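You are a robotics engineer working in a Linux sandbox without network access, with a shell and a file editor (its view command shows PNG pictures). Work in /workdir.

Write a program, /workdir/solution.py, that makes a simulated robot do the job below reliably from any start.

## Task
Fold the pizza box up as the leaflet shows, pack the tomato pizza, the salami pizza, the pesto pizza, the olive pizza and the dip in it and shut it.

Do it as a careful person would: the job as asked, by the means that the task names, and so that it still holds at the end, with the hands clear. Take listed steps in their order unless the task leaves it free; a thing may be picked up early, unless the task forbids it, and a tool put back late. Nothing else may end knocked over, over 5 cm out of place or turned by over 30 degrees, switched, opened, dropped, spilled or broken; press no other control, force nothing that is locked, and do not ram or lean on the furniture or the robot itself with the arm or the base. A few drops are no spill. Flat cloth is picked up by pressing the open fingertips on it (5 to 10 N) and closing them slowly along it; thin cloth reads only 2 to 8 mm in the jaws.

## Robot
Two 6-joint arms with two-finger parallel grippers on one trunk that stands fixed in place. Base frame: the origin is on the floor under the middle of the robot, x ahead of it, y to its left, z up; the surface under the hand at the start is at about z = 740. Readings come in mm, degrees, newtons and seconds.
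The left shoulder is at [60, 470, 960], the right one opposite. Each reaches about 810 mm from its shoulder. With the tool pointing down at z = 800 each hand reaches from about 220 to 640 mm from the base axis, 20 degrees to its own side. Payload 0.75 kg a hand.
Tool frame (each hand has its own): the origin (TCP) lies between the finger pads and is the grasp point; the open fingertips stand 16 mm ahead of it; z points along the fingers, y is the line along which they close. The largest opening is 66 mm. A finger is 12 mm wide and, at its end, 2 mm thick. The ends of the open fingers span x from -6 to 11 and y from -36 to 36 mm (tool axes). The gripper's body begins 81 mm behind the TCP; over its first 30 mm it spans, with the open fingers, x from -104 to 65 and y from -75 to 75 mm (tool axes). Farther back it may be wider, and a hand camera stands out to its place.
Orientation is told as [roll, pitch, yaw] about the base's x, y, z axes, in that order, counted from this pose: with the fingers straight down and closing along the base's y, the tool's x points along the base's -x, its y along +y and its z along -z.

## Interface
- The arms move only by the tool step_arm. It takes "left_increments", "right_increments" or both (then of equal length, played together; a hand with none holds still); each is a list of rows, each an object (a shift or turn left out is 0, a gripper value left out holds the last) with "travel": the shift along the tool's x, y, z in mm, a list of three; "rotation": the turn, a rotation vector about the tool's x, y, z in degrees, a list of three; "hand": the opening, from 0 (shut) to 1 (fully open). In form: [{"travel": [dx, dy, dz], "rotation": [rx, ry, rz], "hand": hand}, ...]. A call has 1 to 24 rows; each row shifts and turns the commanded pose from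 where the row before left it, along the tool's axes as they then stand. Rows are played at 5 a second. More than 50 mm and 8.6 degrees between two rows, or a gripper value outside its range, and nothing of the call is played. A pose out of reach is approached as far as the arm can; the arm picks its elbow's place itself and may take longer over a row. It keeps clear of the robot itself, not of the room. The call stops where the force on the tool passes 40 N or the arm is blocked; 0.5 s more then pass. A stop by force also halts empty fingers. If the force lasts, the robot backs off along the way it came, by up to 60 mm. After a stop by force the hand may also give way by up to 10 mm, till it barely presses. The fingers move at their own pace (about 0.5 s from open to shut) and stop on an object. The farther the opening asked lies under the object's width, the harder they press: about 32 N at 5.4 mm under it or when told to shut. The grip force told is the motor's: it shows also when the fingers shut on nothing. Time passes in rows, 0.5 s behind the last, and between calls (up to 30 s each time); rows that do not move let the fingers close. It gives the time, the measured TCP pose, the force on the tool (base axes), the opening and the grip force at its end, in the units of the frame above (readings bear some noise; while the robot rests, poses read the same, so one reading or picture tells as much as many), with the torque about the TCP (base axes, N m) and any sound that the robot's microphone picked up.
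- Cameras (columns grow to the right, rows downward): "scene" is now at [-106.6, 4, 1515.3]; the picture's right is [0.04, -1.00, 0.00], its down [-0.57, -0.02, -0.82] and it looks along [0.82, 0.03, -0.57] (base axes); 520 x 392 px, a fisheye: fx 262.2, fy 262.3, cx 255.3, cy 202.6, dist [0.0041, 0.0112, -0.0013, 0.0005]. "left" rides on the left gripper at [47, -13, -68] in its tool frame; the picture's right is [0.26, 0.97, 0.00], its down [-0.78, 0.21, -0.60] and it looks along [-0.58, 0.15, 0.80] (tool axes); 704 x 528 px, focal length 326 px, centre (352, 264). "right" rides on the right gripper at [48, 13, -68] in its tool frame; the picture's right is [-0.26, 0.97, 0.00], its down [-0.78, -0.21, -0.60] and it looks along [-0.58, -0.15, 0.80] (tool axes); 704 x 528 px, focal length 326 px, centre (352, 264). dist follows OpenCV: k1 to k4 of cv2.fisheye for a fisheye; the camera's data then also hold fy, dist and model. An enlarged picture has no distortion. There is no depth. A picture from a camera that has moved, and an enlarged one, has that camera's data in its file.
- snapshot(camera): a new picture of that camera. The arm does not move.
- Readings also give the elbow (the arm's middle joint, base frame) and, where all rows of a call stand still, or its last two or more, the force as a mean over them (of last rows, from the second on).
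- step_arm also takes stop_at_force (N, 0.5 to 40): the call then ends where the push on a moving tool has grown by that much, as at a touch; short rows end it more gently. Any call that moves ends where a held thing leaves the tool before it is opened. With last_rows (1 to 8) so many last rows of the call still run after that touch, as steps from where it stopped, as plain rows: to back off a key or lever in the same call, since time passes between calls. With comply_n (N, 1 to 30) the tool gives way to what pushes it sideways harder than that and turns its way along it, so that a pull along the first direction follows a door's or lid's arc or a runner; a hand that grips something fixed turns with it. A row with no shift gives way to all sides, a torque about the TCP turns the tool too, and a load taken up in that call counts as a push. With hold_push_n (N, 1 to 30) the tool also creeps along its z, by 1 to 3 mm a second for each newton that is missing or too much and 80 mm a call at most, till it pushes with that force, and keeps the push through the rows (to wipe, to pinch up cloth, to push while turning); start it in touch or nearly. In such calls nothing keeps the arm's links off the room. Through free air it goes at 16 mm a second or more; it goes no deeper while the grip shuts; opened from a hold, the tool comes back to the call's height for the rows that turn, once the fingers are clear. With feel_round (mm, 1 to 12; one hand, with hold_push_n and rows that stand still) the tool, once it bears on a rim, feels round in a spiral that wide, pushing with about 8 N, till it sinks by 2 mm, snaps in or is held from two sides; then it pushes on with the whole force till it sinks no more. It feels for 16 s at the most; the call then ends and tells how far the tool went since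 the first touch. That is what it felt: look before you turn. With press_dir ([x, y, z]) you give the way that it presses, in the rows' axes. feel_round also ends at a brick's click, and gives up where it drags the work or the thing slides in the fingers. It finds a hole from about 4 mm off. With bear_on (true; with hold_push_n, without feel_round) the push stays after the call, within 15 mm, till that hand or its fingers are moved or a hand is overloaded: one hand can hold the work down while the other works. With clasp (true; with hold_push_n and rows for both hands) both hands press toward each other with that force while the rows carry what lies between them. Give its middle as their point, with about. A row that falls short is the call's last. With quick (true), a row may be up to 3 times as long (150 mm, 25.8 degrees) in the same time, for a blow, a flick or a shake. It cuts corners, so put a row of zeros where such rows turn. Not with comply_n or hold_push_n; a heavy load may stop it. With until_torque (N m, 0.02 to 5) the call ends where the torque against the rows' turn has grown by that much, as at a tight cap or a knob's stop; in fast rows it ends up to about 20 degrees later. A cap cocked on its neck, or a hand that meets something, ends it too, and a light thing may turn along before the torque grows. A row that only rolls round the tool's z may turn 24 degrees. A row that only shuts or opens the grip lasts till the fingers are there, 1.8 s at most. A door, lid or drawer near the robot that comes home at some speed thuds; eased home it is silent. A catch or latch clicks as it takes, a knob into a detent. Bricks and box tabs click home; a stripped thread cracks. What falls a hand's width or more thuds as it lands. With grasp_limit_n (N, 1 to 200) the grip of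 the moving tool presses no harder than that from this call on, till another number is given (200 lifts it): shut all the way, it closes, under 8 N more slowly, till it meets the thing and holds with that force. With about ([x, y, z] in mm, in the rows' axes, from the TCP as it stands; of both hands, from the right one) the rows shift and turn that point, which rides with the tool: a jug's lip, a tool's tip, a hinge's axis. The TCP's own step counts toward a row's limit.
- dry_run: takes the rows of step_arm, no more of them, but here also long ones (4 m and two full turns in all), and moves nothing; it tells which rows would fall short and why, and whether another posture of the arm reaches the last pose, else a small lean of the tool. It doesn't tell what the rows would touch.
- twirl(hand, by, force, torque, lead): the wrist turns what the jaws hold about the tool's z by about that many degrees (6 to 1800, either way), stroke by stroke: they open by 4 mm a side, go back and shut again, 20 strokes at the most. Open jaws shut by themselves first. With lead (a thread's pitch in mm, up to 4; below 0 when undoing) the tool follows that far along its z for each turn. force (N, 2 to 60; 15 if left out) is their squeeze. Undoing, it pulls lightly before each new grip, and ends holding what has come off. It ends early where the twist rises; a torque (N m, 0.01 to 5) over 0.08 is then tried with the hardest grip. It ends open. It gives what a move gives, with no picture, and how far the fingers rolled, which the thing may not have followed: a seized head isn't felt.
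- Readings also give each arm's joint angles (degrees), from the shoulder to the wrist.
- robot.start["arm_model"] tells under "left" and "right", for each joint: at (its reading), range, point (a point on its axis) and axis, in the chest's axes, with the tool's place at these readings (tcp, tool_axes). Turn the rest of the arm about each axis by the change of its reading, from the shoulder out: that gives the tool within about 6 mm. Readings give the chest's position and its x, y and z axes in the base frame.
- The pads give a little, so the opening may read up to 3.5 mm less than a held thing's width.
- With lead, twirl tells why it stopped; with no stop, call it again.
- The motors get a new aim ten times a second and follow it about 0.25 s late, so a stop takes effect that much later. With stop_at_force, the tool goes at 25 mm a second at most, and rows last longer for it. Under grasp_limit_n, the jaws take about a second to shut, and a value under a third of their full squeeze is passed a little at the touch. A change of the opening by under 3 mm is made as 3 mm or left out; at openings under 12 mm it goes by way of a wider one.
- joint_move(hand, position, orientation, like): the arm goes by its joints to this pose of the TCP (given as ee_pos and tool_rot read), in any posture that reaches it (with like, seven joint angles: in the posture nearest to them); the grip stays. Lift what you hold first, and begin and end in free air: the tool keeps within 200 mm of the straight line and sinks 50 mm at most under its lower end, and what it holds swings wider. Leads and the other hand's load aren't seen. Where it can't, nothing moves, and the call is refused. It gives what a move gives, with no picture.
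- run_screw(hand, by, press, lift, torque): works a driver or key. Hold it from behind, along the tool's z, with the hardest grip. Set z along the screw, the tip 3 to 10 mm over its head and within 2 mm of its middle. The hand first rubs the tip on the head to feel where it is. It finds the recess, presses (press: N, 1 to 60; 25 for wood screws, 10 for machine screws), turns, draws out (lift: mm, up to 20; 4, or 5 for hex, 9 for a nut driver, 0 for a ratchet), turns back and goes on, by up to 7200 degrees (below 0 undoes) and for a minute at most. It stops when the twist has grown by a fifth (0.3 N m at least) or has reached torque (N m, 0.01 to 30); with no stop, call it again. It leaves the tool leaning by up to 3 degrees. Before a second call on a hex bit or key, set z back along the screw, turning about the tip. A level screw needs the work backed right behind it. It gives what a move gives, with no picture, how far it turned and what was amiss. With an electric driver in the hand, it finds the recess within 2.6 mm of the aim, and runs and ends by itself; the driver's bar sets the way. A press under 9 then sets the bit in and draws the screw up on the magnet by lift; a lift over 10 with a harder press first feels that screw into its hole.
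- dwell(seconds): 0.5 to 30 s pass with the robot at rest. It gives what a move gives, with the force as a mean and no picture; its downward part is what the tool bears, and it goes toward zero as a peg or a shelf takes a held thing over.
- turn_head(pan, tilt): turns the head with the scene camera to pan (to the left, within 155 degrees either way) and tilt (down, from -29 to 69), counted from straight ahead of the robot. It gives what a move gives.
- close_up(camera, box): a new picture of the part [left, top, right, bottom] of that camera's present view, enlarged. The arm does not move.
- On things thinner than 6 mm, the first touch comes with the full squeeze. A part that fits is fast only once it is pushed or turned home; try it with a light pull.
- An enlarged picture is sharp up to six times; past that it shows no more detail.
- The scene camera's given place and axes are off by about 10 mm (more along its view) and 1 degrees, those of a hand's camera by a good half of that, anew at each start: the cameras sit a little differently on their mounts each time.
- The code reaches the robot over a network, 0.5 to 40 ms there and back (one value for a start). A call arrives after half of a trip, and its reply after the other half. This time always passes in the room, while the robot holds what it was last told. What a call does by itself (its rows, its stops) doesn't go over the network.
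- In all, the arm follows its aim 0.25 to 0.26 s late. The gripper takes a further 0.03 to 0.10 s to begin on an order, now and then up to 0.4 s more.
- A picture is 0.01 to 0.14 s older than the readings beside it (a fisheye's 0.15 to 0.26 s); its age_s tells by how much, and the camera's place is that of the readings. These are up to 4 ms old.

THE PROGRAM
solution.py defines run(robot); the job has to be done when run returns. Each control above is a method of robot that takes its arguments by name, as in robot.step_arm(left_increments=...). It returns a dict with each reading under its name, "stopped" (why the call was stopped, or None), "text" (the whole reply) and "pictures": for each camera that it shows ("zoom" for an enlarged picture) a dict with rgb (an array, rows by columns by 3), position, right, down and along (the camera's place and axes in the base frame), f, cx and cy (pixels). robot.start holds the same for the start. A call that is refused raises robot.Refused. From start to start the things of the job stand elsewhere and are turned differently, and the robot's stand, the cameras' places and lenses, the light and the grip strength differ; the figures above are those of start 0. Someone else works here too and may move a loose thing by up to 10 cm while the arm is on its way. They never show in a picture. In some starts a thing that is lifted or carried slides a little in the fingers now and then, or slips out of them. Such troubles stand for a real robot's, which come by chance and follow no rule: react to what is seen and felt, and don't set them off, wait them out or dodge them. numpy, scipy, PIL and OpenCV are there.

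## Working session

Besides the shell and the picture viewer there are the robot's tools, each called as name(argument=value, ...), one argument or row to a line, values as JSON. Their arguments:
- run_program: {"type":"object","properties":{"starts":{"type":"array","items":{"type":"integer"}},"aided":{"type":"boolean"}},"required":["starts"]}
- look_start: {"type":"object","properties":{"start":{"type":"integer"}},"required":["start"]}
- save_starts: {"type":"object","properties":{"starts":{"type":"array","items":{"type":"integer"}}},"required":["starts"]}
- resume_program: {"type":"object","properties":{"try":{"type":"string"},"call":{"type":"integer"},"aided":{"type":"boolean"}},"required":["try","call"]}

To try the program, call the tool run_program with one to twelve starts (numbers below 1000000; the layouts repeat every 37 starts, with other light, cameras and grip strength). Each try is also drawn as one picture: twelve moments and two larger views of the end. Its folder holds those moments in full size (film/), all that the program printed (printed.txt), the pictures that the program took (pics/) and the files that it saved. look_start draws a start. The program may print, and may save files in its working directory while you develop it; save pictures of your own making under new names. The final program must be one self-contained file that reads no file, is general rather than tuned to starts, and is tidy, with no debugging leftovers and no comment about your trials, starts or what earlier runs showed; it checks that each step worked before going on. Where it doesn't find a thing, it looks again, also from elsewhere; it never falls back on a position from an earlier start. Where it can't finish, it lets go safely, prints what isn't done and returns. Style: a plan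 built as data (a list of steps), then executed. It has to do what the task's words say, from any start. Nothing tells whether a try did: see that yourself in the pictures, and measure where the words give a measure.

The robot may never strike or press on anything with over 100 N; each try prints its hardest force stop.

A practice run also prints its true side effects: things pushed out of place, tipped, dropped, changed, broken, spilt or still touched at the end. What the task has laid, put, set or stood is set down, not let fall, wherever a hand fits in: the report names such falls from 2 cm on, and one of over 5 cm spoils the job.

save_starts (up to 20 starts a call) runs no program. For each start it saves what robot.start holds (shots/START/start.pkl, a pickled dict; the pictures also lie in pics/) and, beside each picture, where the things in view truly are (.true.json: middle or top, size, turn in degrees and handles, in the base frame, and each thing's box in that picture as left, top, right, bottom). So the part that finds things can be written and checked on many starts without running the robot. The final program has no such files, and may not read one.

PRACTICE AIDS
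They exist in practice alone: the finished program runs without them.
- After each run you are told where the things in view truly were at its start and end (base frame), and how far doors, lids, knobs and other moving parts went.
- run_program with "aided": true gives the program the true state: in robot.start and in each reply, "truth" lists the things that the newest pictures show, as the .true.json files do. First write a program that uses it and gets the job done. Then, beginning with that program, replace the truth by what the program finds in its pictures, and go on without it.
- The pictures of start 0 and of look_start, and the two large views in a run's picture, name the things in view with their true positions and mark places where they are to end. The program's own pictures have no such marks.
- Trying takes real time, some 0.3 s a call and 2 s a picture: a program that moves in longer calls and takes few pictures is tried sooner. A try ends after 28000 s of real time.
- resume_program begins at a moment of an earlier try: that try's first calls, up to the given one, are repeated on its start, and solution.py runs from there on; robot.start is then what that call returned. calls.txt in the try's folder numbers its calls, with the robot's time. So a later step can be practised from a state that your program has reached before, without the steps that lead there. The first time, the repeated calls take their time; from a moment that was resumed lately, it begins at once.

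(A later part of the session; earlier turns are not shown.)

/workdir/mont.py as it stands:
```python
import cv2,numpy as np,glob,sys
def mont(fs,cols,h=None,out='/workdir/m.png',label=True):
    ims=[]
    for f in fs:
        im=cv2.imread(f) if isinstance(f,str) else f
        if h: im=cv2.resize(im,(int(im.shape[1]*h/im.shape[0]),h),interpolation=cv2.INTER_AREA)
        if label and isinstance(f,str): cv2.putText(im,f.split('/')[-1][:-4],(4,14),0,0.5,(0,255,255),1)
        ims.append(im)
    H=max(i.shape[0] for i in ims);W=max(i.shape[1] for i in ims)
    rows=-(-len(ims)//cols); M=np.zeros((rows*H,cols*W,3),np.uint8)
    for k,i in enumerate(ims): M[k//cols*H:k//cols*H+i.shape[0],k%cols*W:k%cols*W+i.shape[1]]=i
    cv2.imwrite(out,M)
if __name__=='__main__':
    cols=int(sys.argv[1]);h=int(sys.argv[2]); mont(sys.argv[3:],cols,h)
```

```bash
cd /workdir && python3 - <<'E'
import glob,cv2,re
from mont import mont
A=[];B=[]
for s in range(30,37):
    d=f'runs/121_start{s}'
    z=sorted(glob.glob(d+'/pics/*_zoom.png'),key=lambda f:int(f.split('/')[-1].split('_')[0]))
    for L,f in ((A,z[-4]),(B,z[-1])):
        im=cv2.imread(f); im=cv2.resize(im,(380,int(380*im.shape[0]/im.shape[1])))
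        cv2.putText(im,f'{s} '+f.split('/')[-1],(4,16),0,0.55,(0,255,255),1); L.append(im)
import numpy as np
blank=np.zeros_like(A[0])
mont(A+[blank]+B,4,out='/workdir/m.png')
E
for s in 20 21 22 23 24 25 26 27 28 29; do echo "-- $s"; cut -c1-140 runs/120_start$s/printed.txt; done; for s in 30 31 32 33 34 35 36; do echo "-- $s"; cut -c1-140 runs/121_start$s/printed.txt; done; md5sum solution.py runs/121_start3*/solution.py; ls; grep -n "^import\|^from" solution.py; python3 -m pyflakes solution.py 2>&1 | head
```

```text
-- 20
The box is folded, packed and shut.
-- 21
The box is folded, packed and shut.
-- 22
raise the near side: stopped in row 2 (right hand): the force on the tool passed its limit at 40 N (the readings are from after the stop); t
square the near side: stopped in row 3 (right hand): the force on the tool passed its limit at 40 N (the readings are from after the stop); 
pack the dip: the dip has been moved
The box is folded, packed and shut.
-- 23
raise the near side: stopped in row 2 (right hand): the force on the tool passed its limit at 40 N (the readings are from after the stop); t
The box is folded, packed and shut.
-- 24
The box is folded, packed and shut.
-- 25
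find the blank and learn the robot's errors: the left hand's pictures of the blank do not agree
The box is folded, packed and shut.
-- 26
The box is folded, packed and shut.
-- 27
The box is folded, packed and shut.
-- 28
The box is folded, packed and shut.
-- 29
The box is folded, packed and shut.
-- 30
The box is folded, packed and shut.
-- 31
The box is folded, packed and shut.
-- 32
The box is folded, packed and shut.
-- 33
The box is folded, packed and shut.
-- 34
The box is folded, packed and shut.
-- 35
raise the far side: stopped in row 5 (right hand): the force on the tool passed its limit at 40 N (the readings are from after the stop); th
raise the far side: stopped in row 3 (right hand): the force on the tool passed its limit at 40 N (the readings are from after the stop); th
The box is folded, packed and shut.
-- 36
The box is folded, packed and shut.
2467b6903b63e18546711ee2714aa8d4  solution.py
2467b6903b63e18546711ee2714aa8d4  runs/121_start30/solution.py
2467b6903b63e18546711ee2714aa8d4  runs/121_start31/solution.py
2467b6903b63e18546711ee2714aa8d4  runs/121_start32/solution.py
2467b6903b63e18546711ee2714aa8d4  runs/121_start33/solution.py
2467b6903b63e18546711ee2714aa8d4  runs/121_start34/solution.py
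2467b6903b63e18546711ee2714aa8d4  runs/121_start35/solution.py
2467b6903b63e18546711ee2714aa8d4  runs/121_start36/solution.py
ah.pkl
ah.py
ah2.py
ah3.py
build.py
cal0.pkl
cal0b.pkl
cal1.py
cal2.py
cal3.py
cal4.py
ck
design.py
dev
e1.py
e10.py
e11.py
e12.py
e2.py
e3.py
e4.py
e5.py
e6.py
e7.py
e8.py
e9.py
ed.py
fd.py
fin.py
fr.py
fr2.py
geo.py
gv.py
hook_cam.py
hook_food.py
hook_id.py
hook_lean.py
hook_packonly.py
hook_stuck.py
hook_topple.py
hook_tuckfail.py
last.sh
lat.py
lay.py
lg.sh
lib0.py
m.png
m10.png
m11.png
m2.png
m9.png
mock.py
mont.py
mosaic.npy
pics
pk.py
poses20.npy
rect.py
runs
scan.py
sh.sh
shots
solution.py
src
src_bak_113
src_bak_114
src_bak_120
st.py
start0
summ.py
sv.py
t1.py
t10.py
t11.py
t12.py
t13.py
t14.py
t15.py
t16.py
t17.py
t18.py
t19.py
t2.py
t20.py
t21.py
t22.py
t23.py
t24.py
t25.py
t26.py
t27.py
t28.py
t29.py
t3.py
t30.py
t31.py
t32.py
t33.py
t34.py
t35.py
t36.py
t37.py
t38.py
t4.py
t40.py
t41.py
t42.py
t43.py
t44.py
t45.py
t5.py
t6.py
t7.py
t8.py
t9.py
tp.py
tp2.py
tp3.py
vt.py
7:from collections import namedtuple
8:from contextlib import suppress
9:from functools import partial
10:from itertools import product
12:import cv2
13:import numpy as np
14:from scipy.optimize import least_squares
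15:from scipy.spatial.transform import Rotation
python3.13: No module named pyflakes
```

View /workdir/m.png

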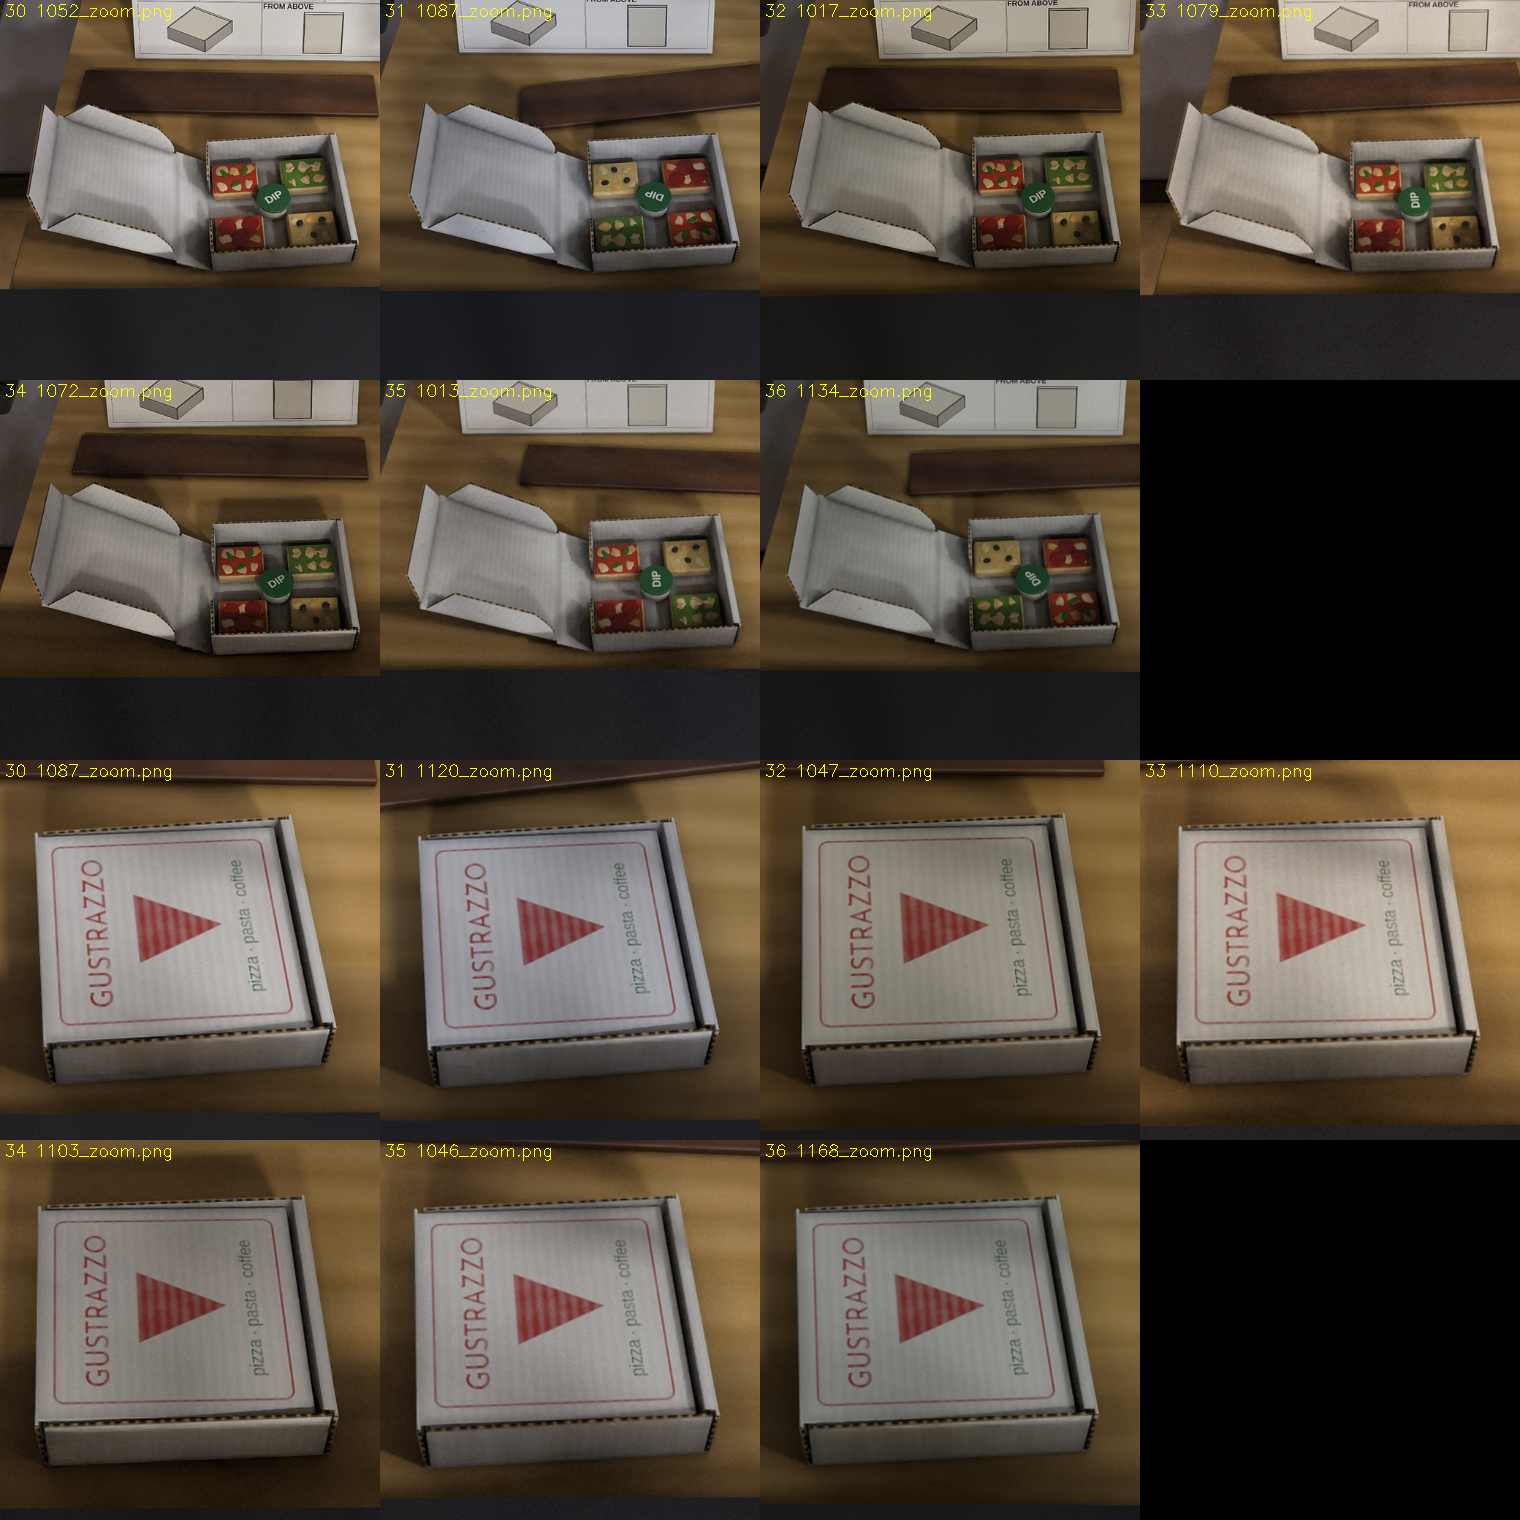

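```bash
cd /workdir && ls -d runs/* | sort -t/ -k2 -n | head -8; for d in $(ls -d runs/* | sort -t/ -k2 -n | head -3); do echo $d; ls $d/pics | head -20; done
```

```text
runs/002_start0
runs/003_start0
runs/004_start0
runs/005_start0
runs/006_start0
runs/007_start0
runs/008_start0
runs/009_start0
runs/002_start0
runs/003_start0
004_zoom.png
005_zoom.png
runs/004_start0ls: cannot access 'runs/002_start0/pics': No such file or directory
ls: cannot access 'runs/004_start0/pics': No such file or directory
```

```bash
cd /workdir && ls -la runs/003_start0/pics runs/002_start0 pics | head -40; python3 mont.py 2 750 runs/003_start0/pics/004_zoom.png runs/003_start0/pics/005_zoom.png
```

```text
pics:
total 8
drwxr-xr-x  2 agent agent 4096 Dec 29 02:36 .
drwxr-xr-x 12 agent agent 4096 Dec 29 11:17 ..

runs/002_start0:
total 784
drwxr-xr-x   2 agent agent   4096 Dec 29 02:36 .
drwxr-xr-x 245 agent agent  12288 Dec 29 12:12 ..
-rw-r--r--   1 agent agent     69 Jan  1  1970 calls.txt
-rw-r--r--   1 agent agent 772847 Jan  1  1970 film.png
-rw-r--r--   1 agent agent     46 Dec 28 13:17 printed.txt
-rw-r--r--   1 agent agent    267 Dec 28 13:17 solution.py

runs/003_start0/pics:
total 740
drwxr-xr-x 2 agent agent   4096 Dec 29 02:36 .
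drwxr-xr-x 3 agent agent   4096 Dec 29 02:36 ..
-rw-r--r-- 1 agent agent 383640 Jan  1  1970 004_zoom.png
-rw-r--r-- 1 agent agent 360492 Jan  1  1970 005_zoom.png
```

View /workdir/m.png

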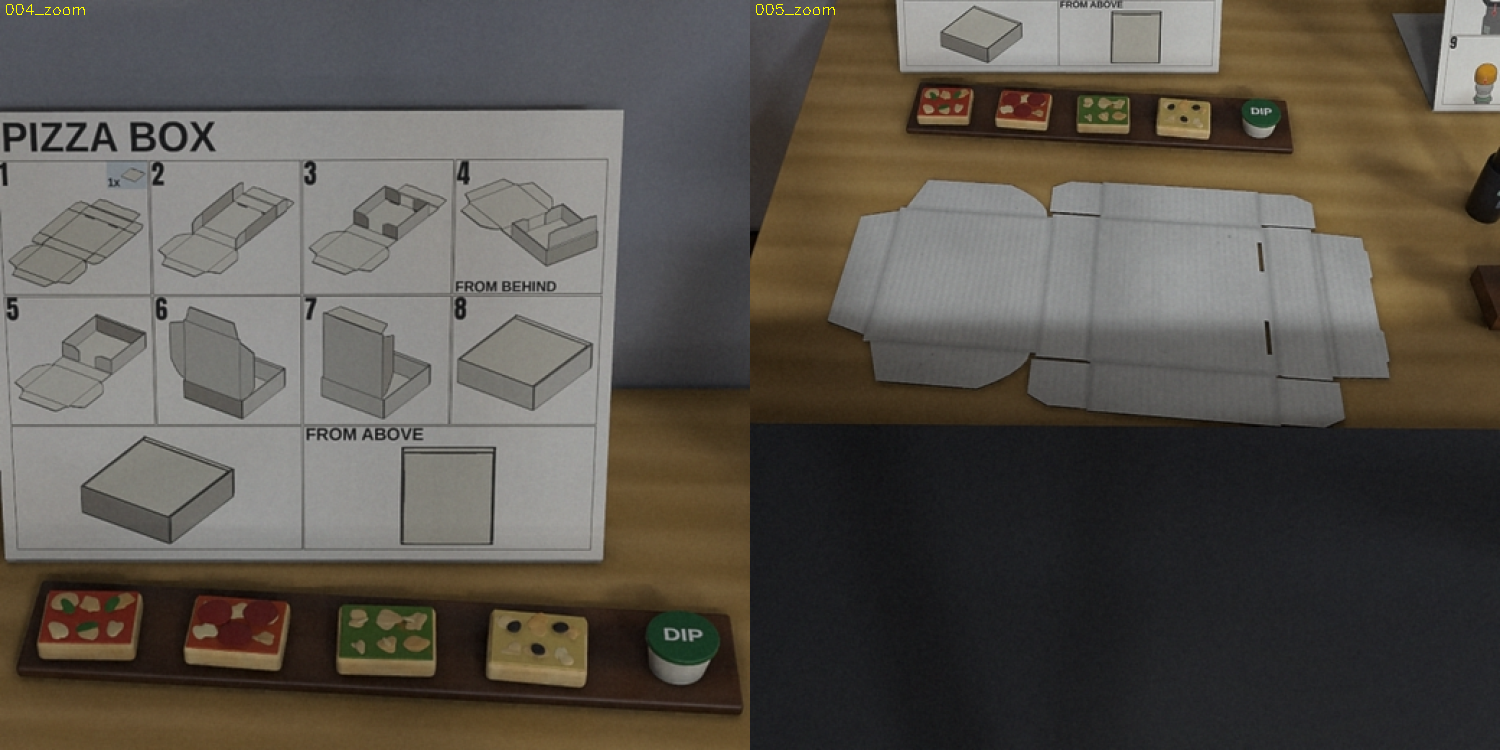

